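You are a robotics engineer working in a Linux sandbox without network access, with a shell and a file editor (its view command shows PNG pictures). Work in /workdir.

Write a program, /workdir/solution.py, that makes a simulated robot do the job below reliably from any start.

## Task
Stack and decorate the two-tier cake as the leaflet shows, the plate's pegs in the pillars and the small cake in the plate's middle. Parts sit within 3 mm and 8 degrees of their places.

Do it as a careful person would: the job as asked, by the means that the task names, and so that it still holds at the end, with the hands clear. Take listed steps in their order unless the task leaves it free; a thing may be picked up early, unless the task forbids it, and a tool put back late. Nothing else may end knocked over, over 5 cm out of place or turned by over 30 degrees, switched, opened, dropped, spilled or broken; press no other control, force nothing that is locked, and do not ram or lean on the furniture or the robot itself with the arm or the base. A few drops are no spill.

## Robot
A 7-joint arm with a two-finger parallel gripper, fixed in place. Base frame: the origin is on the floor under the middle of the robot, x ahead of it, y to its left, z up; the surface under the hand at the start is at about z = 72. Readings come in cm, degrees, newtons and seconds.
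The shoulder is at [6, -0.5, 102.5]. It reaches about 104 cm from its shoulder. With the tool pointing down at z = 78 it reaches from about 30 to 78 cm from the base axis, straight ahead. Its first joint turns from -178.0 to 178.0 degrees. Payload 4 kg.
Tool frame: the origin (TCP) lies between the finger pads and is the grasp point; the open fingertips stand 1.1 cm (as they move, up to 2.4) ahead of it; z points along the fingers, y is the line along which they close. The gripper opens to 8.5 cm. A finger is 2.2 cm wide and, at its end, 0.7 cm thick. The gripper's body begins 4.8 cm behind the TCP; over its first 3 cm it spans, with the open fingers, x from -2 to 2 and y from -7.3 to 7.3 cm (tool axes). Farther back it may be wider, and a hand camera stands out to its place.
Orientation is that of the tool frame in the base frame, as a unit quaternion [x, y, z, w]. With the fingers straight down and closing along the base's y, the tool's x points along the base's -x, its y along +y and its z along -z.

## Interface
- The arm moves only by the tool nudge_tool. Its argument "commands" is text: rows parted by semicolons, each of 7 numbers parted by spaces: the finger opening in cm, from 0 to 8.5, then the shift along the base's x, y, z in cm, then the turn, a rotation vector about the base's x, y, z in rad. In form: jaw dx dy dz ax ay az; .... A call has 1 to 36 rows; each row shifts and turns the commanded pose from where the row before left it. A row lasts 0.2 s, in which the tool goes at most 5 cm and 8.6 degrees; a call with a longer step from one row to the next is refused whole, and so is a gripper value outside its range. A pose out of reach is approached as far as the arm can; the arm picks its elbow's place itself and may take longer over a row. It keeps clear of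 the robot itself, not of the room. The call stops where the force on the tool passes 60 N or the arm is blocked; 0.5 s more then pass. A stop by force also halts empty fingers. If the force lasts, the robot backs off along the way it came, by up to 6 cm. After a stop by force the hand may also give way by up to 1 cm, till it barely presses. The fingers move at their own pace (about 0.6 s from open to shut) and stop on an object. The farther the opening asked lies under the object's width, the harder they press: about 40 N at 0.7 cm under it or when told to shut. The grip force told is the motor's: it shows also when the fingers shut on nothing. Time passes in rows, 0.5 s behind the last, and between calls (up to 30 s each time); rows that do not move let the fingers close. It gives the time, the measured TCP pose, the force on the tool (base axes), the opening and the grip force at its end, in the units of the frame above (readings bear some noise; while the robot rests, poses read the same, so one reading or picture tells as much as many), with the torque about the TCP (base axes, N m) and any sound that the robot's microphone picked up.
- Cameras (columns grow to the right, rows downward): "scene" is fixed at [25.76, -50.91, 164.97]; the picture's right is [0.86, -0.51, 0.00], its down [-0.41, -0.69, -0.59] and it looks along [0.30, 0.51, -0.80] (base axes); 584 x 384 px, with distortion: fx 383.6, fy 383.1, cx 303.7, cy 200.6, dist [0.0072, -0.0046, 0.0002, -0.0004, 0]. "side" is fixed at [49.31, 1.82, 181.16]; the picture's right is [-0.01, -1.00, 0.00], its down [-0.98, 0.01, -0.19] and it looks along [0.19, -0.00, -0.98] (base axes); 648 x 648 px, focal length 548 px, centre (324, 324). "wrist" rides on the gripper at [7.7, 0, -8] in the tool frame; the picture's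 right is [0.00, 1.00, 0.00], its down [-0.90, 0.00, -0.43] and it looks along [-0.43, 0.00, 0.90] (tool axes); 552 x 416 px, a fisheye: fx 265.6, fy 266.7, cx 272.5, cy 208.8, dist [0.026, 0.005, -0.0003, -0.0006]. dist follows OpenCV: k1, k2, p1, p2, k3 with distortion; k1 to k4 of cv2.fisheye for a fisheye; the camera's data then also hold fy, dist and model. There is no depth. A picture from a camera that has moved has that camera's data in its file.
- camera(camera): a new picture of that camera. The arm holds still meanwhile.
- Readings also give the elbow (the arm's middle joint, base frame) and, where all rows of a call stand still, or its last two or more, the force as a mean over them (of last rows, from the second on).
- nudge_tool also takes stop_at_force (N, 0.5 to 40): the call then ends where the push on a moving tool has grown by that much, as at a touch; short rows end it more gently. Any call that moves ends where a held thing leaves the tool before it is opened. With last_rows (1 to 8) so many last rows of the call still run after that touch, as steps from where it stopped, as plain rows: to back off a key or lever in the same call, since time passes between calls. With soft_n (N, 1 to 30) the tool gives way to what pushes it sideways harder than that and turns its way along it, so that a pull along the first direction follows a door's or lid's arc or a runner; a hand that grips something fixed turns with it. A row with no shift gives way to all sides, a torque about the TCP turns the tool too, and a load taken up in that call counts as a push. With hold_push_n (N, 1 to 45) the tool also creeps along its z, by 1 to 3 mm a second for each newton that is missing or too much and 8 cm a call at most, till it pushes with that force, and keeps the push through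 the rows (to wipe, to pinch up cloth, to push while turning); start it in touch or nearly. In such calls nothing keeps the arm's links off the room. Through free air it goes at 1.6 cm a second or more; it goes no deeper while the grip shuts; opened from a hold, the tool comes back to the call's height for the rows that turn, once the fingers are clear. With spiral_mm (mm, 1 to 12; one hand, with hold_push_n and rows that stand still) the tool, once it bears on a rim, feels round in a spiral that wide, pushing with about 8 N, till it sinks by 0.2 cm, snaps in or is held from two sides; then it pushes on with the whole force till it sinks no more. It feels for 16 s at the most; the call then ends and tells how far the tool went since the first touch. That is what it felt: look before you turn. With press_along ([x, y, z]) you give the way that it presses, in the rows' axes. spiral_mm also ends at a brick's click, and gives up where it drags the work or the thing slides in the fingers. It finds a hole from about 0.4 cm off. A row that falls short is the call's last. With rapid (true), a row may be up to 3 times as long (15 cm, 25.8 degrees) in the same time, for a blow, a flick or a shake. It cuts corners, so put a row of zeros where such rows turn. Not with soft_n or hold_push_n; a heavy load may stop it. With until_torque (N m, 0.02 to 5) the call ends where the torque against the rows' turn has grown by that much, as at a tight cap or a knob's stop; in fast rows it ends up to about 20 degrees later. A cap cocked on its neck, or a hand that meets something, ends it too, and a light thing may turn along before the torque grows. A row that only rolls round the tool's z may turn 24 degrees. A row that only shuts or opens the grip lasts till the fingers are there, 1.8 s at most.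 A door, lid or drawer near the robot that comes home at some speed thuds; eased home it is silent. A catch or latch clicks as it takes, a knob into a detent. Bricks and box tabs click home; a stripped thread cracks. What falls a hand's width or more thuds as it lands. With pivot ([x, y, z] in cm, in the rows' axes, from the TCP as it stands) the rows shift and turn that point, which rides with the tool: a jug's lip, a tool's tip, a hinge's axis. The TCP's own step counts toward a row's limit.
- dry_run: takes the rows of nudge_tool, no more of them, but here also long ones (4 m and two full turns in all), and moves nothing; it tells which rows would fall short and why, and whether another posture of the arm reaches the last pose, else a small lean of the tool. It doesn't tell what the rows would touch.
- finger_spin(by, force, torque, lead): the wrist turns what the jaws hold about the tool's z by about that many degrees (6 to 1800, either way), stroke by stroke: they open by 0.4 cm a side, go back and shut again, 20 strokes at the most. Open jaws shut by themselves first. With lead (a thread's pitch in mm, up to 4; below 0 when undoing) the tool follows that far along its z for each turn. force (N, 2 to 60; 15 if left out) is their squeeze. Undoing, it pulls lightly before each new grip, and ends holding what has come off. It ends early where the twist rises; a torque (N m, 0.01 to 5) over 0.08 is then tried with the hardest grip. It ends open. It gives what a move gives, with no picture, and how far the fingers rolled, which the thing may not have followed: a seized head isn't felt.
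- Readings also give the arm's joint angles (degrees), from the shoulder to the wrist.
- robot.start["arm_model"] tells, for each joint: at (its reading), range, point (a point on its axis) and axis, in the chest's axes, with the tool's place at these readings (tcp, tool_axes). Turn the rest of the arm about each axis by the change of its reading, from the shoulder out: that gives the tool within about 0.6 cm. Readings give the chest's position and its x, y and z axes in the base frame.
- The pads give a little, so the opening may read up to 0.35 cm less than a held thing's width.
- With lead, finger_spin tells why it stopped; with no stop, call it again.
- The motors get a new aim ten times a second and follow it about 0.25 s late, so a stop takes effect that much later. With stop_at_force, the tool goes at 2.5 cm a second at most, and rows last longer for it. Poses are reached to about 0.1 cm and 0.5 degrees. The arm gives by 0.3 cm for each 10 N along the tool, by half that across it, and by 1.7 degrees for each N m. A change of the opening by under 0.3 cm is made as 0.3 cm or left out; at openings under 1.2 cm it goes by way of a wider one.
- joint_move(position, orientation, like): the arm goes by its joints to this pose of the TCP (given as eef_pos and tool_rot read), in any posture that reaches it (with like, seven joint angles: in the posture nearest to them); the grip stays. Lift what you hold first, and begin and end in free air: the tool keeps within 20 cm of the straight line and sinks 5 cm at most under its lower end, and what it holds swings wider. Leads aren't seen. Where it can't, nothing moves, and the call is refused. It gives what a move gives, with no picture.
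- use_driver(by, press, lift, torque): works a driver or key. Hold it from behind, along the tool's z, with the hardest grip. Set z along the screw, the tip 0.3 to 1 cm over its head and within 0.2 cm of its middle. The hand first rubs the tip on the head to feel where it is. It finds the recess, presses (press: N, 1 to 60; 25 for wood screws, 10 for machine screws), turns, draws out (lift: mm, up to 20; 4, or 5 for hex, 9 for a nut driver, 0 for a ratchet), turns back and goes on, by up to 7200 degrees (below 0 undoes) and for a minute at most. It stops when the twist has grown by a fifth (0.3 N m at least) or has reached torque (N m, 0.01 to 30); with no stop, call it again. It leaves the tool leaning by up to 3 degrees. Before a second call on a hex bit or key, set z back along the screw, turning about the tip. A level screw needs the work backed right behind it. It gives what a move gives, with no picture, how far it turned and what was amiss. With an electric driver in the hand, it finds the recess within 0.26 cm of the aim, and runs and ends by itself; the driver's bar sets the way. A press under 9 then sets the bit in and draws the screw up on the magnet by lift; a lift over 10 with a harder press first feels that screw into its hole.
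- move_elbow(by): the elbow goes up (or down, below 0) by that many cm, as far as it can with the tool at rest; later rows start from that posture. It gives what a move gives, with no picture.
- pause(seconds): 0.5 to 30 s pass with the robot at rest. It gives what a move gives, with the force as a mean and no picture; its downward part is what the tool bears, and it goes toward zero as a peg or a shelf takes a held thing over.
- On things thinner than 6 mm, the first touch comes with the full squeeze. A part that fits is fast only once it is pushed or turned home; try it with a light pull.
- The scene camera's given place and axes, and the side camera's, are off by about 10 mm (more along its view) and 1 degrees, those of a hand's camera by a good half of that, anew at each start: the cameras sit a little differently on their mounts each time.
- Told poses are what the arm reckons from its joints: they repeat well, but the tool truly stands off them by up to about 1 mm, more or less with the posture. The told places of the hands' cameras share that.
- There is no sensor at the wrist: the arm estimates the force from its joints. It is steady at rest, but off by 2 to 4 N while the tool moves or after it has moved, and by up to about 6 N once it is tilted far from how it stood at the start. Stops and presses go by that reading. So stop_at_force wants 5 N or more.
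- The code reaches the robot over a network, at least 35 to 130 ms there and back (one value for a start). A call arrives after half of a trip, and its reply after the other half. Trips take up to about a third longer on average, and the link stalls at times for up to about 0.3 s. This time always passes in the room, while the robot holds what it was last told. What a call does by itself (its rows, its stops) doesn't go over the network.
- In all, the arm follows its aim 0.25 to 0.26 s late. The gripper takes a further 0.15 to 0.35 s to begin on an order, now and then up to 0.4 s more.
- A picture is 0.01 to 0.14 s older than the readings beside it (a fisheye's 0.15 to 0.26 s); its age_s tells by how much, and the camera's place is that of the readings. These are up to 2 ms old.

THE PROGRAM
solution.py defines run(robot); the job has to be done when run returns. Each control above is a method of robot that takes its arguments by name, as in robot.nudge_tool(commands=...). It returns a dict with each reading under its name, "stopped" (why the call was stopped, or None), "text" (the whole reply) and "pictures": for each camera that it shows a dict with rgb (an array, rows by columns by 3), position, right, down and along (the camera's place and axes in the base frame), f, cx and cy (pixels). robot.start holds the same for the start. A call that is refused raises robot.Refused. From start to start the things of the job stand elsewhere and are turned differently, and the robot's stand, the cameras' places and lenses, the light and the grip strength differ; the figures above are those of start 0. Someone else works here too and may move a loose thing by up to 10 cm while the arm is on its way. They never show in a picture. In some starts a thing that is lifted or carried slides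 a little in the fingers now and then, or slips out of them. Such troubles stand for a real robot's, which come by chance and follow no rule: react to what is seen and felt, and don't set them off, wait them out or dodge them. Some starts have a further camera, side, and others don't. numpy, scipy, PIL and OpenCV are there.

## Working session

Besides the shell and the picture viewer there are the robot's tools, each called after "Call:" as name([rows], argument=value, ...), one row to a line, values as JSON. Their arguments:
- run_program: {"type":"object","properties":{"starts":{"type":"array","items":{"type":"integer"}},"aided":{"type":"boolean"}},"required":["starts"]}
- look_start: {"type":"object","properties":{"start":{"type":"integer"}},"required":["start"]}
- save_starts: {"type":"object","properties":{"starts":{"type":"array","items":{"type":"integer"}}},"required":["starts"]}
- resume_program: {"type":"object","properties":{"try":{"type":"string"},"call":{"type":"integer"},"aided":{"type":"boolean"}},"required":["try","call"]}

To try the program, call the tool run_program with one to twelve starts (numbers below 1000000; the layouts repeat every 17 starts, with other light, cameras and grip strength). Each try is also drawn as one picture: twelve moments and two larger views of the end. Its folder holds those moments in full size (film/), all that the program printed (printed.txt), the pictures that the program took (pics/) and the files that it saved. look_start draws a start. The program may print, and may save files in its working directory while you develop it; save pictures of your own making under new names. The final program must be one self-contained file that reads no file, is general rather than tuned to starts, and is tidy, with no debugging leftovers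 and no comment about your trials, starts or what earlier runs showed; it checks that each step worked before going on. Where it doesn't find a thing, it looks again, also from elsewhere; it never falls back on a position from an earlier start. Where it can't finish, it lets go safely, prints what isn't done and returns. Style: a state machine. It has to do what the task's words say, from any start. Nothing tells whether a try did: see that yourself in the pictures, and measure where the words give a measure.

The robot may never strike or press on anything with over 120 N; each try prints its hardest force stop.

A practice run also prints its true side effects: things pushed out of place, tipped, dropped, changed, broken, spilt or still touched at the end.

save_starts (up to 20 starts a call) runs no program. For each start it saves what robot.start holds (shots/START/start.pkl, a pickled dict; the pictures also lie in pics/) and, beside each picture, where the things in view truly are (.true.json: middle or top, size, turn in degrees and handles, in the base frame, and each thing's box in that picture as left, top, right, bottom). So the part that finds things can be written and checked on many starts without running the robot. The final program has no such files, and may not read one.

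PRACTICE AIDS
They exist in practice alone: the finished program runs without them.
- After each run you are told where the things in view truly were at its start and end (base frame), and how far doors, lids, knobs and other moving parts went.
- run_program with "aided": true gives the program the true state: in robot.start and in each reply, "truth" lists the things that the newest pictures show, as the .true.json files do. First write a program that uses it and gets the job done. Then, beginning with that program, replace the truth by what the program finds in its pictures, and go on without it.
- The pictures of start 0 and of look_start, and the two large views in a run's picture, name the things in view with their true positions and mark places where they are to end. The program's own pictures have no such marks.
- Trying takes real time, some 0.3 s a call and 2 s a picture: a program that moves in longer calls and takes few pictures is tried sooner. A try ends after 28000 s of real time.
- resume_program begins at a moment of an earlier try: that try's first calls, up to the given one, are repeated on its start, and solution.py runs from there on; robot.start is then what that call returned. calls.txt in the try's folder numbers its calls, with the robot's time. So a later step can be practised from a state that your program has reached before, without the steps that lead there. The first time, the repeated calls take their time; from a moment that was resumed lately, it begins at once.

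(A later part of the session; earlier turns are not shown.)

```bash
cd /workdir && cat src/55_search.py src/58_calibration.py src/60_scene.py
```

```text
class Search:
    """Finds parts on the table in a few views; what has been found is blanked out of them."""
    STEP = 0.15

    def __init__(self, views, board):
        self.views, self.board = views, board
        self.unexplained = [view.open.copy() for view in views]
        self.taken = []

    def blank(self, kind, pose):
        self.taken += kind.solids(pose)
        for view, mask in zip(self.views, self.unexplained):
            mask *= 1 - silhouette(view, kind, pose)

    def evidence(self, colour, points):
        """From 1 where every view shows the colour at a point to -1 where none does; 0 where none sees it."""
        shown, weights = [], []
        for view, mask in zip(self.views, self.unexplained):
            pixels = view.project(points)
            shown.append(sample(view.shading(colour), pixels))
            if colour in (is_pale, is_gold):
                behind = points + (points - view.pose.p) * (points[..., 2:] - BOARD_TOP) / (view.pose.p[2] - points[..., 2:])
                shown[-1] = np.minimum(shown[-1], 1 - 0.4 * ramp(overhang(self.board, behind), 0, 1))
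            weights.append((sample(mask, pixels) > 0.99) * norm(points - view.pose.p) ** -4)
        shown, weights = np.array(shown), np.array(weights)
        mean = (shown * weights).sum(0) / (weights.sum(0) + 1e-15)
        least = np.where(weights > 0.15 * weights.max(0), shown, 1).min(0)
        return np.where(weights.any(0), mean + least - 1, 0).astype(np.float32)

    def _stencil(self, kind, pose, height):
        """Weights that favour the part's colour inside its plan at a height and another colour around it."""
        pieces = [piece for piece in map(pose, kind.pieces) if piece[:, 2].max() > height - 0.5]
        half = int((np.abs(np.vstack(pieces)[:, :2]).max() + 1.2) / self.STEP)
        plan = np.zeros((2 * half + 1,) * 2, np.uint8)
        for piece in pieces:
            corners = 16 * (piece[:, 1::-1] / self.STEP + half)
            cv2.fillConvexPoly(plan, cv2.convexHull(corners.astype(np.int32)), 1, shift=4)
        away = cv2.distanceTransform(1 - plan, cv2.DIST_L2, 3) * self.STEP
        around = (away > 0.15) & (away < 0.9)
        return (plan / plan.sum() - 0.6 * around / around.sum()).astype(np.float32)

    def _on_table(self, kind, tilt, middle, widest):
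        """Likely poses of such a part resting so on the board or the table, from the best match down."""
        points = grid(self.board.moved(widest * UP), *(BOARD_HALF + 10), self.STEP)
        evidence = self.evidence(kind.colour, points)
        if kind.size < 9:
            wide = cv2.morphologyEx(evidence, cv2.MORPH_OPEN, np.ones((int(5 / self.STEP),) * 2, np.uint8))
            evidence -= np.maximum(wide, 0)
        allowed = overhang(self.board, points) < 6
        found = []
        for yaw in np.arange(0, 360, 10) if tilt else np.linspace(0, kind.period, 4 if kind.period else 1, False):
            stencil = self._stencil(kind, kind.resting(middle * UP, yaw, tilt), widest)
            score = np.where(allowed, cv2.filter2D(evidence, -1, stencil, borderType=cv2.BORDER_CONSTANT), -2)
            for _ in range(2):
                best = np.unravel_index(score.argmax(), score.shape)
                place = points[best] + (middle - widest) * UP
                found.append((score[best], kind.resting(place, azimuth_of(self.board.x) + yaw, tilt)))
                cv2.circle(score, (int(best[1]), int(best[0])), int(3 / self.STEP), -2, -1)
        found.sort(key=lambda guess: -guess[0])
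        poses = []
        for score, pose in found:
            if score > max(0.35, found[0][0] - 0.45) and len(poses) < 12 and not any(
                    norm(pose.p - other.p) < 2.5 and norm(pose.turn_to(other)) < 0.2 for other in poses):
                poses.append(pose)
        return poses + [other for pose in poses for other in self._off_board(kind, pose)]

    def _off_board(self, kind, pose):
        """How a part at the board's edge may stand instead: on the table, or tipped over the edge."""
        middle = kind.middle(pose)
        if overhang(self.board, middle) < -1.2:
            return []
        outward = max((sign * axis for axis in (self.board.x, self.board.y) for sign in (1, -1)),
                      key=lambda way: overhang(self.board, middle + way))
        eye = min((view.pose.p for view in self.views), key=lambda eye: norm(eye - middle))
        sight = (middle - eye) / abs(middle[2] - eye[2])
        return [pose.moved(sight * (BOARD_TOP - TABLE_TOP)), pose.turned(spin(np.cross(UP, outward), 10), middle)]

    def _in_holders(self, kind):
        """Poses of such a part in those holders over which its colour shows."""
        poses = []
        for holder in kind.holders:
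            pose = self.board * Pose(HOLDER_PLACES[holder] + 0.2 * UP)
            probes = pose(circle(0.85, 7.9, 12) if kind is PILLAR else circle(0.1, 6.0, 4))
            shown = [view.sample(view.shading(kind.colour), probes).mean() for view in nearest_views(self.views, probes[0], 3)]
            if shown and np.mean(shown) > 0.5:
                poses += [pose * upright((0, 0, 0), yaw) for yaw in range(0, int(kind.period) or 1, 20)]
        return poses

    def find(self, kind):
        """The pose of the most convincing part of this kind that is left, or None."""
        best, best_merit = None, 0.62
        for guess in self._in_holders(kind) + [pose for rest in kind.rests for pose in self._on_table(kind, *rest)]:
            views = nearest_views(self.views, kind.middle(guess), 3)
            if views:
                pose, shares = settle(kind, guess, views)
                rise = abs(kind.middle(pose)[2] - kind.middle(guess)[2])
                merit = (shares.max() + shares.mean()) / 2 - 0.1 * max(rise - 0.3, 0)
                if merit > best_merit and all(solid(kind.middle(pose)) > 0.3 for solid in self.taken):
                    best, best_merit = pose, merit
        if best:
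            self.blank(kind, best)
        return best


def nearest_views(views, point, count):
    """The nearest of the views that show a point from above."""
    views = [view for view in views if view.shows(point) and angle_between(view.pose.p - point, UP) < 58]
    return sorted(views, key=lambda view: norm(view.pose.p - point))[:count]


def settle(kind, guess, views):
    """Fit a part that rests on something."""
    lying = guess.z[2] < 0.8
    roll = 0.001 if not kind.period else 5 if lying and kind is HEART else 20
    return fit(kind, guess, views, np.array([0.5, 0.5, 0.5, 3, 12 if lying else 3, roll]), guess.R)


def laid_flat(kind, pose, views):
    """The pose refitted as the part rests on the flat board, where the views agree to that."""
    middle, tilt = kind.middle(pose), angle_between(pose.z, UP)
    for rest, height, _ in kind.rests:
        if abs(tilt - rest) < 6 and abs(middle[2] - BOARD_TOP - height) < 0.45:
            R = spin(np.cross(UP, pose.z), rest - tilt) @ pose.R
            if kind is HEART and rest:
                R = axes(R[:, 2], np.cross(UP, pose.z) * (np.cross(UP, pose.z) @ pose.x))
            flat = Pose(level(middle) + (BOARD_TOP + height) * UP - R[:, 2] * kind.height / 2, R)
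            flat, shares = fit(kind, flat, views, np.array([0.3, 0.3, 0.001, 0.001, 0.001, 5]), reaches=(4, 2.5))
            if shares.mean() > fit(kind, pose, views, np.full(6, 0.001), reaches=(2.5,))[1].mean() - 0.2:
                return flat
    return pose


def overhang(board, points):
    """How far points lie outside the board's edge; below 0 on the board."""
    return (np.abs(board.inverse()(points)[..., :2]) - BOARD_HALF).max(-1)


def find_board(view):
    """The board's rough pose in an overview, or None."""
    best, merit = None, 0.15
    for yaw in range(-12, 13, 2):
        points = grid(upright((57, -5, BOARD_TOP), yaw), 40, 60, 0.5)
        evidence = (view.shows(points) * (view.sample(view.shading(is_green), points) - 0.3)).astype(np.float32)
        score = cv2.blur(evidence, tuple(int(4 * half + 1) for half in BOARD_HALF[::-1]), borderType=cv2.BORDER_CONSTANT)
        if score.max() > merit:
            best, merit = upright(points[np.unravel_index(score.argmax(), score.shape)], yaw), score.max()
    return best


def fit_board(board, views):
    """Refine the board's pose on its edges."""
    points, outward = [], []
    for axis, sign in itertools.product((0, 1), (-1, 1)):
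        for along in np.arange(2 - BOARD_HALF[1 - axis], BOARD_HALF[1 - axis] - 1, 1.0):
            outward.append(sign * np.eye(3)[axis])
            points.append(outward[-1] * BOARD_HALF[axis] + along * np.eye(3)[1 - axis])
    points, outward = np.array(points), np.array(outward)
    slopes = np.column_stack([outward[:, :2], np.cross(points, outward)[:, 2]])
    for reach in (2.5, 1.0, 0.5):
        offsets = np.arange(-reach, reach + 0.01, 0.05)
        rows, misses = [], []
        for view in views:
            lines = board(points[:, None] + offsets[:, None] * outward[:, None])
            green = view.sample(view.shading(is_green), lines)
            inside = ((board(points) - view.pose.p) * (outward @ board.R.T)).sum(1) > 0
            good = inside & view.shows(lines).all(1) & (green[:, :3].min(1) > 0.8) & (green[:, -3:].max(1) < 0.2)
            rows.append(slopes[good])
            misses.append(green[good].sum(1) * 0.05 - reach)
        rows, misses = np.vstack(rows), np.concatenate(misses)
        if len(rows) > 20:
            x, y, turn = least_squares(lambda c: np.append(rows @ c - misses, 0.1 * c), np.zeros(3),
                                       loss='cauchy', f_scale=0.15 * reach).x
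            board = board * upright((x, y, 0), math.degrees(turn))
    return board


def hole_sightings(view, guess):
    """The large cake's top, and its holes (number, pixel), where a view shows their pattern near a guess."""
    dots = dark_dots(view, guess.p, 8.5)
    for centre in dots[norm(dots - guess.p) < 3.3]:
        ring = dots[np.abs(norm(dots - centre) - norm(HOLES[1])) < 0.9] - centre
        if len(ring) >= 2:
            yaw = np.degrees(np.angle(np.exp(4j * np.arctan2(ring[:, 1], ring[:, 0])).sum())) / 4 - 45
            top = upright(centre, azimuth_of(guess.x) + wrap(yaw - azimuth_of(guess.x), 90))
            apart = norm(top(HOLES)[:, None] - dots)
            return top, [(number, view.project(dots[row.argmin()])) for number, row in enumerate(apart) if row.min() < 1]
    return None, []


def calibrate(camera, views, top):
    """Find how the camera sits on the hand from the large cake's holes in several views; gives the cake's top."""
    sightings = []
    for view in views:
        seen, holes = hole_sightings(view, top)
        if seen:
            top = seen
            numbers, pixels = zip(*holes)
            sightings.append((view, HOLES[list(numbers)], np.array(pixels)))
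    if len(sightings) < 5:
        raise Setback('the holes of the large cake are not seen')

    def placed(unknowns):
        camera.correction = Pose(unknowns[:3], Rotation.from_rotvec(unknowns[3:6]).as_matrix())
        return upright(top.p + unknowns[6:9], azimuth_of(top.x) + unknowns[9])

    def misses(unknowns):
        cake, arm_errors = placed(unknowns), unknowns[10:].reshape(-1, 3)
        errors = [(view.project(cake(holes) + error) - pixels).ravel() / 0.15
                  for (view, holes, pixels), error in zip(sightings, arm_errors)]
        return np.concatenate([*errors, arm_errors.ravel() / 0.04, [(cake.p[2] - BOARD_TOP - LARGE_HEIGHT) / 0.1]])

    rough = least_squares(misses, np.zeros(10 + 3 * len(sightings)))
    fine = least_squares(misses, rough.x, loss='cauchy', f_scale=2.5)
    if np.percentile(np.abs(fine.fun), 85) > 3:
        camera.correction = Pose()
        raise Setback('the views of the large cake do not agree')
    camera.doubt = 0.25
    return placed(fine.x)


def dot_offsets(view, points, within, marks=dark_dots):
    """For level points, how far off each the mark next to it is seen; NaN where there is none."""
    middle = points.mean(0)
    dots = marks(view, middle, np.abs(points - middle).max() + within + 2)
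    offsets = np.full(points.shape, np.nan)
    for number, point in enumerate(points):
        near = dots[norm(dots - point) < within]
        if len(near) == 1 and view.shows(near[0] + circle(0.7, count=8)).all():
            offsets[number] = near[0] - point
    return offsets


def hole_offset(view, cake, within):
    """How far off a pose the small cake is seen, by the hole in its top; None if that is not seen."""
    offset = dot_offsets(view, cake([(SMALL.height + 0.1) * UP]), within, pink_rings)[0]
    return None if np.isnan(offset[0]) else offset


# ---------------------------------------------------------------------- the scene

@dataclass(eq=False)
class Part:
    kind: Kind
    pose: Pose
    placed: bool = False

    @property
    def middle(self):
        return self.kind.middle(self.pose)

    @property
    def top(self):
        return self.pose([0, 0, self.kind.height])


class Scene:
    """Where things were last seen, and the solids that the arm has to keep off."""
    WANTED = {SMALL: 1, PLATE: 1, ROSE: 1, WREATH: 1, HEART: 1, PILLAR: 4}

    def __init__(self):
        self.board = self.large = self.held = None
        self.parts, self.holders = [], []
        self.stand, self.furniture = box(Pose(), (-20, -17, 0), (20, 17, 87)), []
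        self.unseen = [box(Pose(), (-100, -100, 0), (100, 100, 88))]

    def set_board(self, board):
        self.board = board
        self.holders = [Part(HOLDER, board * Pose(place), True) for place in HOLDER_PLACES]

    def furnish(self):
        """The board lies in the middle of a table, with a bench behind it and a cart at its right."""
        self.furniture = [box(Pose(self.board.p), *corners) for corners in (
            ((-23, -42, -30), (23, 42, TABLE_TOP - BOARD_TOP)), ((21.5, -60, -30), (80, 60, 16)),
            ((25, -60, -30), (80, 60, 33)), ((30, -60, -30), (80, 60, 44)), ((-40, -90, -30), (40, -44, 19)))]

    def cover(self):
        """Keep the arm over everything that may stand on the table, till it has been seen."""
        self.unseen = [box(self.board, (-23, -42, -30), (23, 42, 9))]

    def move_tower(self, pose):
        """Put the large cake at a pose, with all that has been placed on it."""
        change = pose * self.large.pose.inverse()
        for part in self.parts:
            if part.placed:
                part.pose = change * part.pose

    def tower(self):
        """The large cake with the wide parts on it, as one kind of part."""
        local = self.large.pose.inverse()
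        return replace(LARGE, pieces=[(local * part.pose)(piece) for kind in (LARGE, PLATE, SMALL)
                                      for part in self.placed(kind) for piece in kind.pieces[:2 - (kind is PLATE)]])

    def move_top_tier(self, shift):
        for part in self.parts:
            if part.placed and part.kind in (SMALL, WREATH, HEART):
                part.pose = part.pose.moved(shift)

    def move_board(self, shift):
        """Shift the board with all that is on it."""
        self.set_board(self.board.moved(shift))
        for part in self.parts:
            if part is not self.held:
                part.pose = part.pose.moved(shift)

    def loose(self, kind):
        return [part for part in self.parts if part.kind is kind and not part.placed]

    def placed(self, kind):
        return [part for part in self.parts if part.kind is kind and part.placed]

    def holes(self):
        return self.large.pose(HOLES + LARGE_HEIGHT * UP)

    def is_free(self, hole):
        return not any(norm(level(part.pose.p - hole)) < 1.5 for part in self.placed(ROSE) + self.placed(PILLAR))

    def base_of(self, kind):
        """The placed part that a part of this kind goes on; for the plate, the cake under its pillars."""
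        return self.placed({SMALL: PLATE, WREATH: SMALL, HEART: SMALL}.get(kind, LARGE))[0]

    def seats(self, kind):
        """The poses, all equally right, that the next part of a kind may end in."""
        if kind is PILLAR:
            place = max((hole for hole in self.holes()[1:] if self.is_free(hole)), key=norm) - SPIGOT * UP
        elif kind is PLATE:
            place = np.mean([pillar.top for pillar in self.placed(PILLAR)], axis=0) - PEG * UP
        else:
            place = self.base_of(kind).top - (SPIGOT if kind in (ROSE, HEART) else 0) * UP
        yaws = range(0, 360, 90 if kind in (PLATE, HEART) else 15)
        return [upright(place, azimuth_of(self.large.pose.x) + yaw) for yaw in yaws]

    def free_spots(self, count=8):
        """The roomiest places on the board, away from the way that the small cake has to go."""
        spots = grid(self.board, *(BOARD_HALF - 7), 3).reshape(-1, 3)
        room = np.minimum(clearance(self.things(), spots[:, None] + UP, 0.0), 9 - overhang(self.board, spots) / 10)
        for cake in self.loose(SMALL):
            room -= 5 * (norm(spots - cake.pose.p) < 24)
        return spots[cheapest(-room, count)]

    def floor_under(self, point):
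        """The height of the top that lies under a point."""
        tops = [part.top[2] for part in self.parts if part.placed and part.kind in (LARGE, PLATE, SMALL)
                and part.top[2] < point[2] + 1 and norm(level(point - part.top)) < part.kind.drums[-1][0] + 1]
        return max(tops, default=BOARD_TOP if overhang(self.board, point) < 1 else TABLE_TOP)

    def room(self):
        board = [box(self.board, (*-BOARD_HALF, -1), (*BOARD_HALF, 0))] if self.board else []
        return [self.stand] + self.furniture + board

    def things(self, *without):
        parts = [part for part in self.parts + self.holders if part is not self.held and part not in without]
        return self.unseen + [solid for part in parts for solid in part.kind.solids(part.pose)]

    def solids(self, *without):
        return self.room() + self.things(*without)


class Eyes:
    """Moves the wrist camera about, measures things and keeps the scene up to date."""

    def __init__(self, arm, scene):
        self.arm, self.scene, self.camera = arm, scene, Camera(arm)
        self.surveys = 0

    def look(self):
        return self.camera.look()

    def look_from(self, poses, costs):
        """Take a picture from the best of some tool poses."""
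        tracks, solids = [[pose] for pose in poses], self.scene.solids()
        self.arm.travel_to_best(tracks, costs + self.arm.rate(tracks, solids, self.arm.balls(), 1.5, 3), solids)
        return self.look()

    def look_like(self, target, distance, azimuth, lean, sight):
        """Take a picture from about a given viewpoint."""
        changes = np.array(list(itertools.product((0, 3, 6), (0, 15, -15, 30, -30, 50, -50), (0, 10, -10, 20, -20))))
        poses = [viewpoint(target, distance + far, azimuth + turn, lean + tip, sight) for far, turn, tip in changes]
        return self.look_from(poses, np.abs(changes) @ [1 / 4, 1 / 30, 1 / 20])

    def look_at(self, target, distance, side=UP, off=0.0, ignore=()):
        """Take a picture of a point, unobstructed, from off degrees beside the direction side."""
        options = np.array(list(itertools.product((0, 4, 9), range(-150, 181, 30), (-20, 0, 14, 28, 42))))
        poses = [viewpoint(target, distance + far, azimuth, lean, 14) for far, azimuth, lean in options]
        sights = np.array([pose(CAMERA_SEAT) - target for pose in poses])
        lines = target + np.linspace(0.15, 1, 12)[:, None] * sights[:, None]
        hidden = clearance(self.scene.things(*ignore), lines, 1.0) < 0
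        astray = np.abs(np.degrees(np.arccos(np.clip(unit(sights) @ unit(side), -1, 1))) - off)
        turns = np.array([norm(self.arm.pose.turn_to(pose)) for pose in poses])
        steep = unit(sights)[:, 2] > 0.68
        return self.look_from(poses, options[:, 0] / 8 + astray / 15 + turns / 6 + 3 * hidden + 3 * ~steep)

    def survey(self):
        """Look over the whole table and find the board, the large cake and all loose parts."""
        scene = self.scene
        views = [] if scene.board else [self._find_board()]
        scene.cover()
        aside = (0, 5, -5)[self.surveys % 3]
        self.surveys += 1
        for ahead, left in ((6, 25), (-9, 25), (-9, 0), (6, 0), (6, -25), (-9, -25)):
            views.append(self.look_like(scene.board((ahead + aside / 2, left + aside, 0)), 30, 3 * aside, 12, 12))
        if scene.large is None:
            self._calibrate(views)
        scene.set_board(fit_board(scene.board, views[-6:]))
        if len(scene.parts) == 1:
            scene.furnish()
        self._find_parts(views[-6:])
        scene.unseen = []

    def _find_board(self):
        for azimuth, height in ((0, 112), (20, 116), (-20, 116)):
            self.arm.travel([Pose((48, -4, height), axes(heading(azimuth, 72), heading(azimuth)))], self.scene.solids())
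            view = self.look()
            board = find_board(view)
            if board:
                self.scene.set_board(fit_board(board, [view]))
                self.scene.furnish()
                return view
        raise Setback('the board is not seen')

    def _calibrate(self, views):
        guess = self.scene.board.moved(LARGE_HEIGHT * UP)
        tops = [hole_sightings(view, guess.moved(ahead * guess.x + left * guess.y))[0] for view in views[-4:-2]
                for ahead, left in itertools.product((0, -4.5, 4.5, -9, 9), (0, -4.5, 4.5, -9, 9))]
        top = next((top for top in tops if top), None)
        if top is None:
            raise Setback('the large cake is not seen')
        close = [self.look_like(top.p, distance, azimuth_of(top.p) + azimuth, lean, sight)
                 for distance, azimuth, lean, sight in ((20, 0, 10, 12), (16, 75, 0, 5), (18, 75, 40, 10),
                                                        (18, 0, 40, 10), (18, -75, 40, 10), (16, -75, 0, 5))]
        top = calibrate(self.camera, close + nearest_views(views, top.p, 7), top)
        self.scene.large = Part(LARGE, top.moved(-LARGE_HEIGHT * UP), True)
        self.scene.parts.append(self.scene.large)

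    def _find_parts(self, views):
        scene, search = self.scene, Search(views, self.scene.board)
        self._find_tower(search)
        scene.parts = [part for part in scene.parts if part.placed]
        for part in scene.parts:
            search.blank(part.kind, part.pose)
        for kind, count in scene.WANTED.items():
            if kind is PILLAR:
                for holder in scene.holders:
                    search.blank(HOLDER, holder.pose)
            for _ in range(count - len(scene.placed(kind))):
                pose = search.find(kind)
                if pose:
                    scene.parts.append(Part(kind, pose))

    def _find_tower(self, search):
        """Follow the large cake if it no longer stands where it stood."""
        large = self.scene.large
        views = nearest_views(search.views, large.middle, 4)
        pose, shares = fit(self.scene.tower(), large.pose, views, np.array([0.5, 0.5, 0.1, 0.1, 0.1, 0.1]))
        if shares.mean() < 0.4:
            pose = Search(search.views, search.board).find(LARGE) or large.pose
        if norm(level(pose.p - large.pose.p)) > 0.3:
            guess = large.pose.moved(level(pose.p - large.pose.p) + LARGE_HEIGHT * UP)
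            top = next(filter(None, (hole_sightings(view, guess)[0] for view in views)), guess)
            self.scene.move_tower(top.moved(-LARGE_HEIGHT * UP))

    def refit(self, part, views, least=0.6):
        """Fit a resting part in views; False, and nothing changed, if one of them does not confirm it."""
        pose, shares = settle(part.kind, part.pose, views)
        confirmed = shares.mean() > least and shares.min() > least - 0.15
        if confirmed:
            part.pose = laid_flat(part.kind, pose, views)
        return confirmed

    def two_views(self, part, side=UP):
        """Two close pictures of a part, 35 degrees apart."""
        distance = 13 + 0.6 * part.kind.size
        first = self.look_at(part.middle, distance, side, 10, [part])
        return [first, self.look_at(part.middle, distance, first.pose.p - part.middle, 35, [part])]

    def locate(self, part):
        """Measure a loose part and its neighbours from close by; gives the views."""
        views = self.two_views(part)
        if not self.refit(part, views):
            raise Setback(f'the {part.kind.name} is not where it was')
        for other in self.scene.parts:
            if other is not part and not other.placed and norm(other.middle - part.middle) < 11:
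                self.refit(other, views)
        return views

    def measure_placed(self, part):
        """The pose of a part that should stand in its place, or None if it is not seen there."""
        for side in (UP, heading(120, -60), heading(240, -60)):
            views = self.two_views(part, side)
            if part.kind in (ROSE, PILLAR):
                self.follow_holes(views[0])
            if part.kind is PILLAR:
                offsets = np.vstack([dot_offsets(view, part.top[None], 1.2) for view in views])
                if norm(offsets[0] - offsets[1]) < 0.25:
                    return part.pose.moved(offsets.mean(0))
            else:
                pose, shares = settle(part.kind, part.pose, views)
                if shares.mean() > 0.45:
                    return pose
        return None

    def measure_top_tier(self):
        """Look straight down on the small cake; gives the shift that takes it to the middle of the plate."""
        scene = self.scene
        cake, plate = scene.placed(SMALL)[0], scene.placed(PLATE)[0]
        view = self.look_at(cake.top, 14, ignore=scene.parts)
        sliding = np.array([0.6, 0.6, 0.05, 0.1, 0.1, 0.001])
        pose, shares = fit(PLATE, plate.pose, [view], sliding, reaches=(18, 12, 8, 5, 3, 2.5))
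        if shares[0] < 0.5:
            raise Setback('the rim of the plate is not seen')
        scene.move_tower(scene.large.pose.moved(level(pose.p - plate.pose.p)))
        shift = hole_offset(view, cake.pose, 1.0 if scene.placed(WREATH) else 3.0)
        for wreath in scene.placed(WREATH):
            pose, shares = fit(WREATH, wreath.pose, [view], sliding + [0, 0, 0, 0, 0, 10])
            seen = level(pose.p - wreath.pose.p) if shares[0] > 0.5 else None
            if scene.placed(HEART):         # it covers the hole
                shift = seen
            elif seen is not None and shift is not None:
                wreath.pose = wreath.pose.moved(seen - shift)
        if shift is None:
            raise Setback('the small cake is not seen on the plate')
        scene.move_top_tier(shift)
        return level(plate.pose.p - cake.pose.p)

    def follow_holes(self, view):
        """Correct the large cake's place by the open holes that a view shows from above."""
        scene = self.scene
        holes = [hole for hole in scene.holes() if scene.is_free(hole) and angle_between(view.pose.p - hole, UP) < 45]
        offsets = [offset for offset in dot_offsets(view, np.array(holes), 0.6) if not np.isnan(offset[0])] if holes else []
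        if offsets:
            scene.move_tower(scene.large.pose.moved(np.median(offsets, axis=0)))

    def confirms_large_cake(self, view):
        self.follow_holes(view)
        leeway = np.array([0.1, 0.1, 0.1, 0.3, 0.3, 0.001])
        return fit(LARGE, self.scene.large.pose, [view], leeway, reaches=(4, 2.5))[1][0] > 0.33

    def show_over_board(self, tools, points, heights=(7, 12)):
        """Poses with these tool orientations that show points (tool frame) against bare board, and their costs."""
        scene = self.scene
        spots = grid(scene.board, *(BOARD_HALF - 5), 4).reshape(-1, 3)
        sight = unit(points.mean(0) - CAMERA_SEAT)
        poses = [Pose(spot + tool.R @ (sight * height / (tool.R @ sight)[2] - points.mean(0)), tool.R)
                 for tool in tools for spot in spots for height in heights if (tool.R @ sight)[2] < -0.4]
        eyes = np.array([pose(CAMERA_SEAT) for pose in poses])[:, None]
        rays = np.array([pose(points) for pose in poses]) - eyes
        ground = eyes + rays * (BOARD_TOP - eyes[..., 2:]) / np.minimum(rays[..., 2:], -0.1)
        lines = ground[:, :, None] + np.linspace(0, 0.45, 6)[:, None] * (eyes - ground)[:, :, None]
        bare = np.minimum(clearance(scene.things(), lines, 0.0), -overhang(scene.board, ground))
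        effort = [norm(pose.p - self.arm.pose.p) / 30 + norm(self.arm.pose.turn_to(pose)) for pose in poses]
        return poses, 4 * np.clip(1 - bare / 2, 0, 1).mean(1) + effort
```

```bash
cd /workdir && cat src/65_handler.py src/70_pincher.py src/74_plate.py
```

```text
# ---------------------------------------------------------------------- handling

class Handler:
    """What all ways of handling share. Each one can take, measure, put, park and let go of its parts."""

    def __init__(self, arm, scene, eyes):
        self.arm, self.scene, self.eyes = arm, scene, eyes
        self.hold = None        # the held part's pose in the tool's frame
        self.resting = False    # whether the held part stands on something

    def easiest(self, parts):
        return parts[0]

    def blockers(self, part):
        """The loose parts that have to be moved aside before this one can be taken."""
        return []

    def holds(self):
        self.arm.rest()
        return self.arm.grips()

    def _holding(self, part, hold):
        self.scene.held, self.hold, self.arm.load = part, hold, part.kind.balls(hold)

    def forget(self):
        """Note that the hand is empty."""
        self.scene.held, self.hold, self.resting, self.arm.load = None, None, False, np.zeros((0, 4))

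    def _confirm_still_there(self, part, views):
        before = part.middle
        if not self.eyes.refit(part, views + [self.eyes.look()]) or norm(part.middle - before) > 0.6:
            raise Setback(f'the {part.kind.name} has moved')

    def check(self, part):
        """Whether a part that has just been put sits in its place; if not, it counts as loose again."""
        seat, pose = part.middle, self.eyes.measure_placed(part)
        if pose is None:
            part.placed = False
            raise Setback(f'the {part.kind.name} is not seen in its place')
        miss = part.kind.middle(pose) - seat
        part.placed = (norm(level(miss)) < (0.22 if part.kind is WREATH else 0.5) and abs(miss[2]) < 0.4
                       and angle_between(pose.z, UP) < 9)
        part.pose = part.pose.moved(level(miss)) if part.placed else pose
        return part.placed


@dataclass
class Grip:
    """A way to pinch a part across its axis; the camera is on the side of the part's top."""
    height: float           # where on the axis
    slant: float            # degrees by which the fingers point down the axis
    width: float
    cost: float = 0.0
    aside: float = 0.0      # how far the pinched spot lies from the pads' middle, towards the camera

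    def pose(self, turn):
        R = axes(heading(turn, self.slant), heading(turn, self.slant - 90))
        return Pose(self.height * UP - R @ [self.aside, 0, fingertip(self.width) - 1.1], R)

    def bite(self, pose):
        """How far inside the pads' rim the pinched spot lies, with the tool at a pose in the part's frame."""
        x, _, z = pose.inverse()(self.height * UP)
        return min(fingertip(self.width) - z, PAD_HALF_WIDTH - abs(x))


GRIPS = {
    PILLAR: [Grip(4.8, 0, 1.76), Grip(5.5, 0, 1.76), Grip(4.1, 0, 1.76, 0.4), Grip(5.4, -7, 1.76, 0.3),
             Grip(4.8, 12, 1.76, 0.1), Grip(4.6, 30, 1.76, 1.0), Grip(2.3, 0, 2.3, 1.2), Grip(0.9, 0, 1.0, 1.5),
             Grip(7.4, 0, 2.3, 1.5, -0.7)] + [Grip(7.4, slant, 2.3, 1.2) for slant in (-10, 0, 30, 60, 90)],
    ROSE: [Grip(3.4, slant, 3.57, abs(slant - 100) / 50) for slant in (15, 30, 50, 70, 90, 100, 110)],
    WREATH: [Grip(0.8, slant, 5.6, (90 - slant) / 40, -(90 - slant) / 60) for slant in (90, 80, 70, 60)],
    HEART: [Grip(6.25, slant, 4.2, abs(slant) / 100, float(np.clip((slant + 6) / 30, -0.55, 0.55)))
            for slant in (-18, -6, 5, 15, 30, 50)] + [Grip(2.2, slant, 1.6, 1.5) for slant in (-25, -6, 15)],
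}
PRESS = {PILLAR: 0.8, ROSE: 0.8, WREATH: 0.6, HEART: 0.8}


def raised(tool, gaps, normal, floor):
    """The tool slid in the plane between its fingers till they stand above a floor at these openings."""
    balls = np.vstack([finger_balls(gap) for gap in gaps])
    lowest = (tool(balls[:, :3]) @ normal - balls[:, 3]).min()
    way = normal - tool.y * (tool.y @ normal)
    return tool.moved(way * max(floor - lowest, 0) / max(way @ normal, 0.2))


def backed(tool, distance):
    return tool.moved(-distance * tool.z)


@dataclass
class Pick:
    """A planned pick: the grip, the tool in the part's frame and the opening to come with."""
    grip: Grip
    pose: Pose
    opening: float
    cost: float


class Pincher(Handler):
    """Handles the rose, the pillars, the wreath and the heart."""
    APPROACH = 7.0

    def __init__(self, arm, scene, eyes):
        super().__init__(arm, scene, eyes)
        self.grip = self.reference = None   # how the part is pinched; the view in which its hold was measured
        self.tried = []                     # the tool poses of earlier picks

    def _tool_for(self, part, pick):
        tool = part.pose * pick.pose
        floor = self.scene.floor_under(tool([0, 0, fingertip(pick.grip.width)]))
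        return raised(tool, [pick.grip.width, pick.opening], UP, floor + 0.12)

    def _seat_costs(self, part, hold, width, seats):
        """The tracks (hover, seat, retreat) that put a part held so at each seat, and their costs."""
        tools = [seat * hold.inverse() for seat in seats]
        tracks = [[tool.moved(4 * UP - 2 * level(tool.z)), tool, backed(tool, 2.5), backed(tool, 6)] for tool in tools]
        edge_on = np.array([abs(seat.x[0]) for seat in seats]) * (part.kind is HEART)
        return tracks, self.arm.rate(tracks, self.scene.solids(part), hand_balls(width + 1.2), 0.05, 0.6) + edge_on

    def plan(self, part, to_place):
        """The best pick of a part, or None; with to_place, one from which it can be put in its place."""
        kind, picks = part.kind, []
        turns = azimuth_of(-UP @ part.pose.R) + np.arange(0, 360, 10)
        if kind is WREATH:
            turns = range(18, 360, 36)
        elif kind is HEART:
            turns = (90, -90) if part.pose.z[2] > 0.8 else turns[:1]
        for grip in GRIPS[kind]:
            pose, placing = grip.pose(0), 0.0
            if to_place:
                pose = raised(pose, [grip.width], UP, 0.3 if kind is WREATH else SPIGOT + 0.4)
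                hold = (upright((0, 0, 0), turns[0]) * pose).inverse()
                placing = self._seat_costs(part, hold, grip.width, self.scene.seats(kind))[1].min()
            picks += [Pick(grip, upright((0, 0, 0), turn) * pose, grip.width + slack, grip.cost + placing + 0.4 * (slack < 1))
                      for turn in turns for slack in (1.5, 0.8)
                      if np.isfinite(placing) and (part.pose.R @ heading(turn, grip.slant))[2] < 0.1]
        best = None
        for opening in {pick.opening for pick in picks}:
            group = [pick for pick in picks if pick.opening == opening]
            costs = self._pick_costs(part, group, hand_balls(opening))
            for index in cheapest(costs, 1):
                if best is None or costs[index] < best.cost:
                    best = group[index]
                    best.cost = costs[index]
        return best

    def _pick_costs(self, part, picks, balls):
        """The fingers may brush loose pillars aside, but nothing else; a pick that failed is not readily repeated."""
        scene = self.scene
        yielding = [other for other in scene.loose(PILLAR) if other is not part and other.pose.z[2] < 0.8]
        solids = scene.things(part, *yielding) + [lambda points, solid=solid: 0.4 + 0.5 * solid(points)
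                                                  for other in yielding for solid in PILLAR.solids(other.pose)]
        tools = [self._tool_for(part, pick) for pick in picks]
        tracks = [[backed(tool, self.APPROACH), backed(tool, 2), backed(tool, 1), tool, tool.moved(4 * UP)] for tool in tools]
        costs = self.arm.rate(tracks, solids, balls, 0.05, 0.7)
        for index, (pick, tool) in enumerate(zip(picks, tools)):
            bite = pick.grip.bite(part.pose.inverse() * tool)
            repeats = sum(norm(tool.p - old.p) < 0.6 and norm(tool.turn_to(old)) < 0.3 for old in self.tried)
            costs[index] += pick.cost + 3 * abs(tool.y[2]) + 3 * repeats + (4 * max(0.8 - bite, 0) ** 2 if bite > 0.1 else np.inf)
        return np.where(hand_clearance(scene.room(), tools, balls) > 0.05, costs, np.inf)

    def easiest(self, parts):
        return min(parts, key=lambda part: getattr(self.plan(part, True), 'cost', np.inf)) if parts[1:] else parts[0]

    def take(self, part, to_place):
        arm, scene = self.arm, self.scene
        views = self.eyes.locate(part)
        pick = to_place and self.plan(part, True) or self.plan(part, False)
        if pick is None:
            raise Setback(f'the {part.kind.name} cannot be reached')
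        arm.set_jaw(pick.opening)
        tool = self._tool_for(part, pick)
        arm.travel([backed(tool, self.APPROACH), tool, tool.moved(4 * UP)], scene.solids())
        self._confirm_still_there(part, views)
        tool = self._tool_for(part, pick)
        self.tried.append(tool)
        arm.line(backed(tool, 3.5), 10)
        if arm.creep([backed(tool, left) for left in (1.2, 0.4, 0)], (0, 0, fingertip(pick.grip.width)), 2, 9) > 0.3:
            raise Setback(f'the fingers met something beside the {part.kind.name}')
        if not arm.pinch(pick.grip.width, PRESS[part.kind]):
            arm.set_jaw(pick.opening)
            raise Setback(f'the fingers missed the {part.kind.name}')
        self.grip = pick.grip
        self._holding(part, arm.pose.inverse() * part.pose)
        arm.way_out = tool.moved(6 * UP)
        arm.line(tool.moved(3 * UP), 4)
        arm.line(arm.way_out, 10)

    def measure(self):
        """Show the held part against the bare board and fit it there."""
        arm, kind = self.arm, self.scene.held.kind
        tools = [Pose(R=R) for turn in (0, 60, -60)
                 for R in (spin(UP, turn) @ arm.pose.R, axes(heading(turn, 70), heading(turn)))]
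        points = self.hold(np.vstack([circle(radius, z, 4) for radius, *ends in kind.drums for z in ends]))
        view = self.eyes.look_from(*self.eyes.show_over_board(tools, points))
        if not arm.grips():
            raise Setback(f'the {kind.name} has slipped out')
        best = self._fit_hold(view)
        if best is None:
            raise Setback(f'the {kind.name} is not seen between the fingers')
        self._holding(self.scene.held, best)
        self.reference = view

    def _fit_hold(self, view):
        """The hold that a view confirms, the nearer to the expected one the better; None if there is none."""
        kind, best, best_merit = self.scene.held.kind, None, 0.5
        leeway = np.array([0.4, 0.08, 0.4, 2, 10, 15 if kind is ROSE else 5 if kind.period else 0.001])
        for tilt, slide in itertools.product((0, 15, -15, 30, -30, 50, -50), (0, 0.8, -0.8)):
            for roll in (0, 24, -24) if kind is ROSE else (0,):
                guess = self.hold.turned(spin(EY, tilt), self.hold(self.grip.height * UP))
                guess = view.tool * guess.moved(slide * guess.z) * upright((0, 0, 0), roll)
                frame = axes(guess.z, np.cross(view.tool.y, guess.z))
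                pose, shares = fit(kind, guess, [view], leeway, frame, (14, 9, 5, 3, 2.5))
                hold = view.tool.inverse() * pose
                merit = shares[0] - min(angle_between(hold.z, self.hold.z) / 100, 0.15)
                if merit > best_merit:
                    best, best_merit = hold, merit
            if best_merit > 0.72:
                break
        return best

    def _has_shifted(self, view, pixels):
        return drift(self.scene.held.kind, self.hold, self.reference, view) > pixels

    def put(self):
        """Put the held part in its place; False if the arm cannot get there with this hold."""
        arm, scene, eyes, part = self.arm, self.scene, self.eyes, self.scene.held
        tracks, costs = self._seat_costs(part, self.hold, arm.gap, scene.seats(part.kind))
        if not cheapest(costs, 1):
            return False
        index = arm.travel_to_best(tracks, costs, scene.solids())
        view = eyes.look()
        if scene.base_of(part.kind) is scene.large and not eyes.confirms_large_cake(view):
            if not eyes.confirms_large_cake(eyes.look_at(scene.large.top, 20, ignore=scene.parts)):
                raise Setback('the large cake is not where it was')
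            arm.travel(tracks[index], scene.solids())
            view = eyes.look()
        if self._has_shifted(view, 2.5):
            raise Setback(f'the {part.kind.name} has slid in the fingers')
        seat = scene.seats(part.kind)[index]
        tool = seat * self.hold.inverse()
        heights = (1.2, 0.6, 0.1) if part.kind is WREATH else (3.0, 2.6, 2.2, 1.5, 0.8, 0.1)
        arm.way_out = tool.moved((heights[0] + 0.5) * UP)
        arm.line(arm.way_out, 6)
        left = arm.lower(tool, self.hold.p, heights)
        if 0.25 < left < SPIGOT - 0.5 and part.kind is not WREATH and not self._has_shifted(eyes.look(), 4):
            left = arm.lower(tool, self.hold.p, (left / 2, 0.1), force=12)      # the spigot is in, but rubs
        if self._has_shifted(eyes.look(), 7) or left > 0.3:
            raise Setback(f'the {part.kind.name} does not go in')
        part.pose, part.placed, self.resting = seat, True, True
        return True

    def park(self):
        """Lay the held part on a free spot of the board."""
        arm, scene, part = self.arm, self.scene, self.scene.held
        for drop in (0.15, 0.7, 1.4):
            rests = [part.kind.resting((middle + drop) * UP, 0, tilt) * upright((0, 0, 0), roll)
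                     for tilt, middle, _ in part.kind.rests
                     for roll in range(0, 360 if tilt else 1, 180 if part.kind is HEART else 30)]
            rests = sorted(rests, key=lambda rest: (rest * self.hold.inverse()).z[2])[:2]
            seats = [upright(spot, yaw) * rest for spot in scene.free_spots() for yaw in range(0, 360, 30) for rest in rests]
            tracks, costs = self._seat_costs(part, self.hold, arm.gap, seats)
            if cheapest(costs, 1):
                break
        index = arm.travel_to_best(tracks, costs, scene.solids())
        arm.line(tracks[index][1].moved(UP), 6)
        arm.lower(tracks[index][1], self.hold.p, (0.4, 0), 0.8)
        part.pose, self.resting = seats[index].moved(-drop * UP), True

    def let_go(self):
        arm = self.arm
        arm.way_out = backed(arm.pose, 6)
        arm.set_jaw(self.grip.width + 1.2)
        self.forget()
        arm.rest()
        arm.line(backed(arm.pose, 2.5), 4)
        arm.line(arm.way_out, 10)


class PlateTongs(Handler):
    """Handles the plate: one finger goes under its rim and one over it."""
    OPENING, THICKNESS = 1.4, 0.5
    RADIUS, REACH = 6.8, 6.05       # from the plate's middle to its rim, and to the fingertips that hold it
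    # How far the lower fingertip is past the rim, how far over the board, and the tool's pitch.
    WAY_IN = ((-3, 6, 32), (-1.2, 1.5, 32), (-1.2, 0, 32), (1.6, 0, 32))
    WAY_UP = ((1.6, 2, 24), (1.6, 5, 15), (1.6, 10, 0))

    def __init__(self, arm, scene, eyes):
        super().__init__(arm, scene, eyes)
        self.track = None       # the poses by which the plate was taken from the board
        self.yaw = None         # how it was turned when it was last laid down; its pegs don't show on the board

    def _track(self, plate, azimuth, roll):
        rim = plate.pose(PEG * UP) - self.RADIUS * heading(azimuth)
        rim[2] -= (plate.pose.z @ -heading(azimuth)) * self.RADIUS + 0.24
        rim[2] = max(rim[2], self.scene.floor_under(rim + 1.2 * heading(azimuth)) + 0.76)
        tips = [rim + past * heading(azimuth) + over * UP for past, over, _ in self.WAY_IN + self.WAY_UP]
        return [Pose(tip - fingertip(self.OPENING) * heading(azimuth, pitch) + self.OPENING / 2 * heading(azimuth, pitch - 90),
                     axes(heading(azimuth, pitch), roll * heading(azimuth + 90)))
                for tip, (*_, pitch) in zip(tips, self.WAY_IN + self.WAY_UP)]

    def _nominal_hold(self, lifted, yaw):
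        """The hold of a plate that is turned so, with the tool level."""
        middle = lifted([0, 0, fingertip(self.THICKNESS) + self.REACH])
        return lifted.inverse() * upright(middle - (PEG + self.THICKNESS / 2) * UP, yaw)

    def _seat_costs(self, part, hold):
        """The tracks (hover, seat, retreat) that put the plate on the pillars, and their costs."""
        tools = [seat * hold.inverse() for seat in self.scene.seats(PLATE)]
        tracks = [[tool.moved(3 * UP), tool, tool.moved(-4 * unit(level(tool.z))), tool.moved(-8 * unit(level(tool.z)))]
                  for tool in tools]
        return tracks, self.arm.rate(tracks, self.scene.solids(part), hand_balls(self.THICKNESS), 0.22, 0.8)

    def _prospect(self, part, track):
        """What it will cost to put the plate that is taken on this track, for the turns that it may have."""
        yaws = [self.yaw] if self.yaw is not None else azimuth_of(track[-1].z) + np.array([-22, 0, 22])
        prospects = []
        for yaw in yaws:
            ends, costs = self._seat_costs(part, self._nominal_hold(track[-1], yaw))
            whole = [track + level_way(track[-1], end[0], 0, long_way, 7) + end for end in ends for long_way in (0, 1)]
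            prospects.append(min(8, (self.arm.strain(whole, self.scene.room())[0] + np.repeat(costs, 2)).min()))
        return np.mean(prospects)

    def take(self, part, to_place):
        arm, scene = self.arm, self.scene
        views = self.eyes.locate(part)
        ways = list(itertools.product(range(0, 360, 10), (1, -1)))
        tracks = [self._track(part, *way) for way in ways]
        costs = arm.rate(tracks, scene.things(part), hand_balls(self.OPENING), 0.3, 1.5)
        pushed = [part.pose.moved(heading(azimuth)) for azimuth, _ in ways]
        costs += 2 * (hand_clearance(scene.things(part), pushed, PLATE.balls(Pose())) < 0.2)
        costs += [np.clip(overhang(scene.board, pose.p) - max(overhang(scene.board, part.pose.p), -5.5), 0, 1) for pose in pushed]
        for index in np.flatnonzero(np.isfinite(costs)):
            costs[index] += self._prospect(part, tracks[index])
        arm.set_jaw(self.OPENING)
        way = ways[arm.travel_to_best(tracks, costs, scene.solids())]
        self._confirm_still_there(part, views)
        _, near, low, deep, *lifts = track = self._track(part, *way)
        self.yaw = None
        if self.track is None or part.pose.p[2] < BOARD_TOP + 3:
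            self.track = track
        tip = (0, 0, fingertip(self.OPENING))
        arm.line(near, 8)
        arm.lower(low, tip, (0.8, 0.3, 0), 0.8)
        arm.line(arm.aim.moved(deep.p - low.p), 1.5)
        arm.set_jaw(0)
        if not self.holds():
            arm.set_jaw(self.OPENING)
            arm.line(low, 3)
            raise Setback('the fingers missed the plate')
        self._holding(part, self._nominal_hold(lifts[-1], 0))
        arm.way_out = lifts[-1]
        for pose, speed in zip(lifts, (2, 2.5, 4)):
            arm.line(pose, speed)

    def _fit_disc(self, view, tilts):
        """The pose of the held plate, by its disc alone, which may have tipped between the pads; None if not seen."""
        guesses = [view.tool * self.hold.turned(spin(EX, tilt), fingertip(self.THICKNESS) * UP) for tilt in tilts]
        fits = [fit(DISC, guess, [view], np.array([0.3, 0.15, 0.05, 3, 0.001, 3]), view.tool.R, (9, 6, 4, 2.5))
                for guess in guesses]
        merits = [shares[0] - abs(tilt) / 200 for (_, shares), tilt in zip(fits, tilts)]
        return fits[np.argmax(merits)][0] if max(merits) > 0.45 else None

    @staticmethod
    def _fit_pegs(view, disc):
        """The plate turned so that its pegs cover what shows beside the disc against the board; None if in doubt."""
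        beside = (1 - cv2.dilate(silhouette(view, DISC, disc), np.ones((3, 3), np.uint8))) * view.open
        evidence = beside * (1 - 2 * view.shading(is_green))
        turns = np.arange(90)
        poses = [disc * upright((0, 0, 0), turn) for turn in turns]
        scores = np.array([(silhouette(view, PLATE, pose) * evidence).sum() for pose in poses])
        best = scores.argmax()
        if scores[best] < max(scores[np.abs(wrap(turns - best, 90)) > 8].max(), 0) + 50:
            return None
        return fit(PLATE, poses[best], [view], np.array([0.3, 0.2, 0.1, 3, 3, 2]), view.tool.R, (4, 3, 2.5))[0]

    def measure(self):
        """Let the plate hang over the bare board, where its pegs show, and fit it there."""
        arm, scene = self.arm, self.scene
        azimuth = azimuth_of(np.cross(arm.pose.x, UP) * np.sign(arm.pose.y[2]))
        tools = [Pose(R=axes(heading(azimuth + turn, pitch), spin(UP, turn) @ arm.pose.x))
                 for turn in (0, 40, -40, 80, -80) for pitch in (70, 50)]
        poses, costs = self.eyes.show_over_board(tools, self.hold(circle(5, 0, 8)), (11, 14))
        tracks = [[pose] for pose in poses]
        costs = costs + arm.rate(tracks, scene.solids(), arm.balls(), 1.5, 3)
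        if arm.glide_to_best(tracks, costs, scene.solids()) is None:
            raise Setback('the plate cannot be shown to the camera')
        view = self.eyes.look()
        if not arm.grips():
            raise Setback('the plate has slipped out')
        disc = self._fit_disc(view, (0, 5, -5, 10, -10))
        pose = disc and self._fit_pegs(view, disc)
        if pose is None:
            raise Setback('the plate and its pegs are not seen between the fingers')
        self._holding(scene.held, view.tool.inverse() * pose)

    def put(self):
        arm, scene, eyes, part = self.arm, self.scene, self.eyes, self.scene.held
        index = arm.glide_to_best(*self._seat_costs(part, self.hold), scene.solids())
        if index is None:
            return False
        disc = self._fit_disc(eyes.look(), (0,))
        if disc is None or abs((arm.pose.inverse() * disc)(UP)[0] - self.hold(UP)[0]) > 0.22:
            raise Setback('the plate has slid in the fingers')
        seat = scene.seats(PLATE)[index]
        tool = seat * self.hold.inverse()
        arm.way_out = tool.moved(3 * UP)
        arm.line(tool.moved(2.2 * UP), 3)
        left = arm.lower(tool, self.hold.p, (1.7, 1.2, 0.6, 0.05))
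        disc = self._fit_disc(eyes.look(), (0, 6, -6, 12, -12))
        if left > 0.3 or disc is None or disc.p[2] > seat.p[2] + 0.75:
            raise Setback('the pegs do not go into the pillars')
        part.pose, part.placed, self.resting = seat, True, True
        return True

    def park(self):
        """Lay the plate back where it was taken from the board."""
        arm, part = self.arm, self.scene.held
        back = self.track[:len(self.WAY_IN) - 2:-1]
        if arm.glide_to_best([back], [0.0], self.scene.solids()) is None:
            raise Setback('the plate cannot be laid down')
        hanging = arm.pose * self.hold
        self.yaw = azimuth_of(hanging.x)
        for pose, speed in zip(back[1:], (4, 2.5, 2)):
            arm.line(pose, speed)
        part.pose, self.resting = upright(level(hanging.p) + BOARD_TOP * UP, self.yaw), True

    def let_go(self):
        arm = self.arm
        away = -unit(level(arm.pose.z))
        arm.way_out = arm.pose.moved(8 * away + UP)
        arm.set_jaw(self.OPENING)
        self.forget()
        arm.rest()
        arm.line(arm.pose.moved(2.5 * away), 2.5)
        arm.line(arm.way_out, 8)
```

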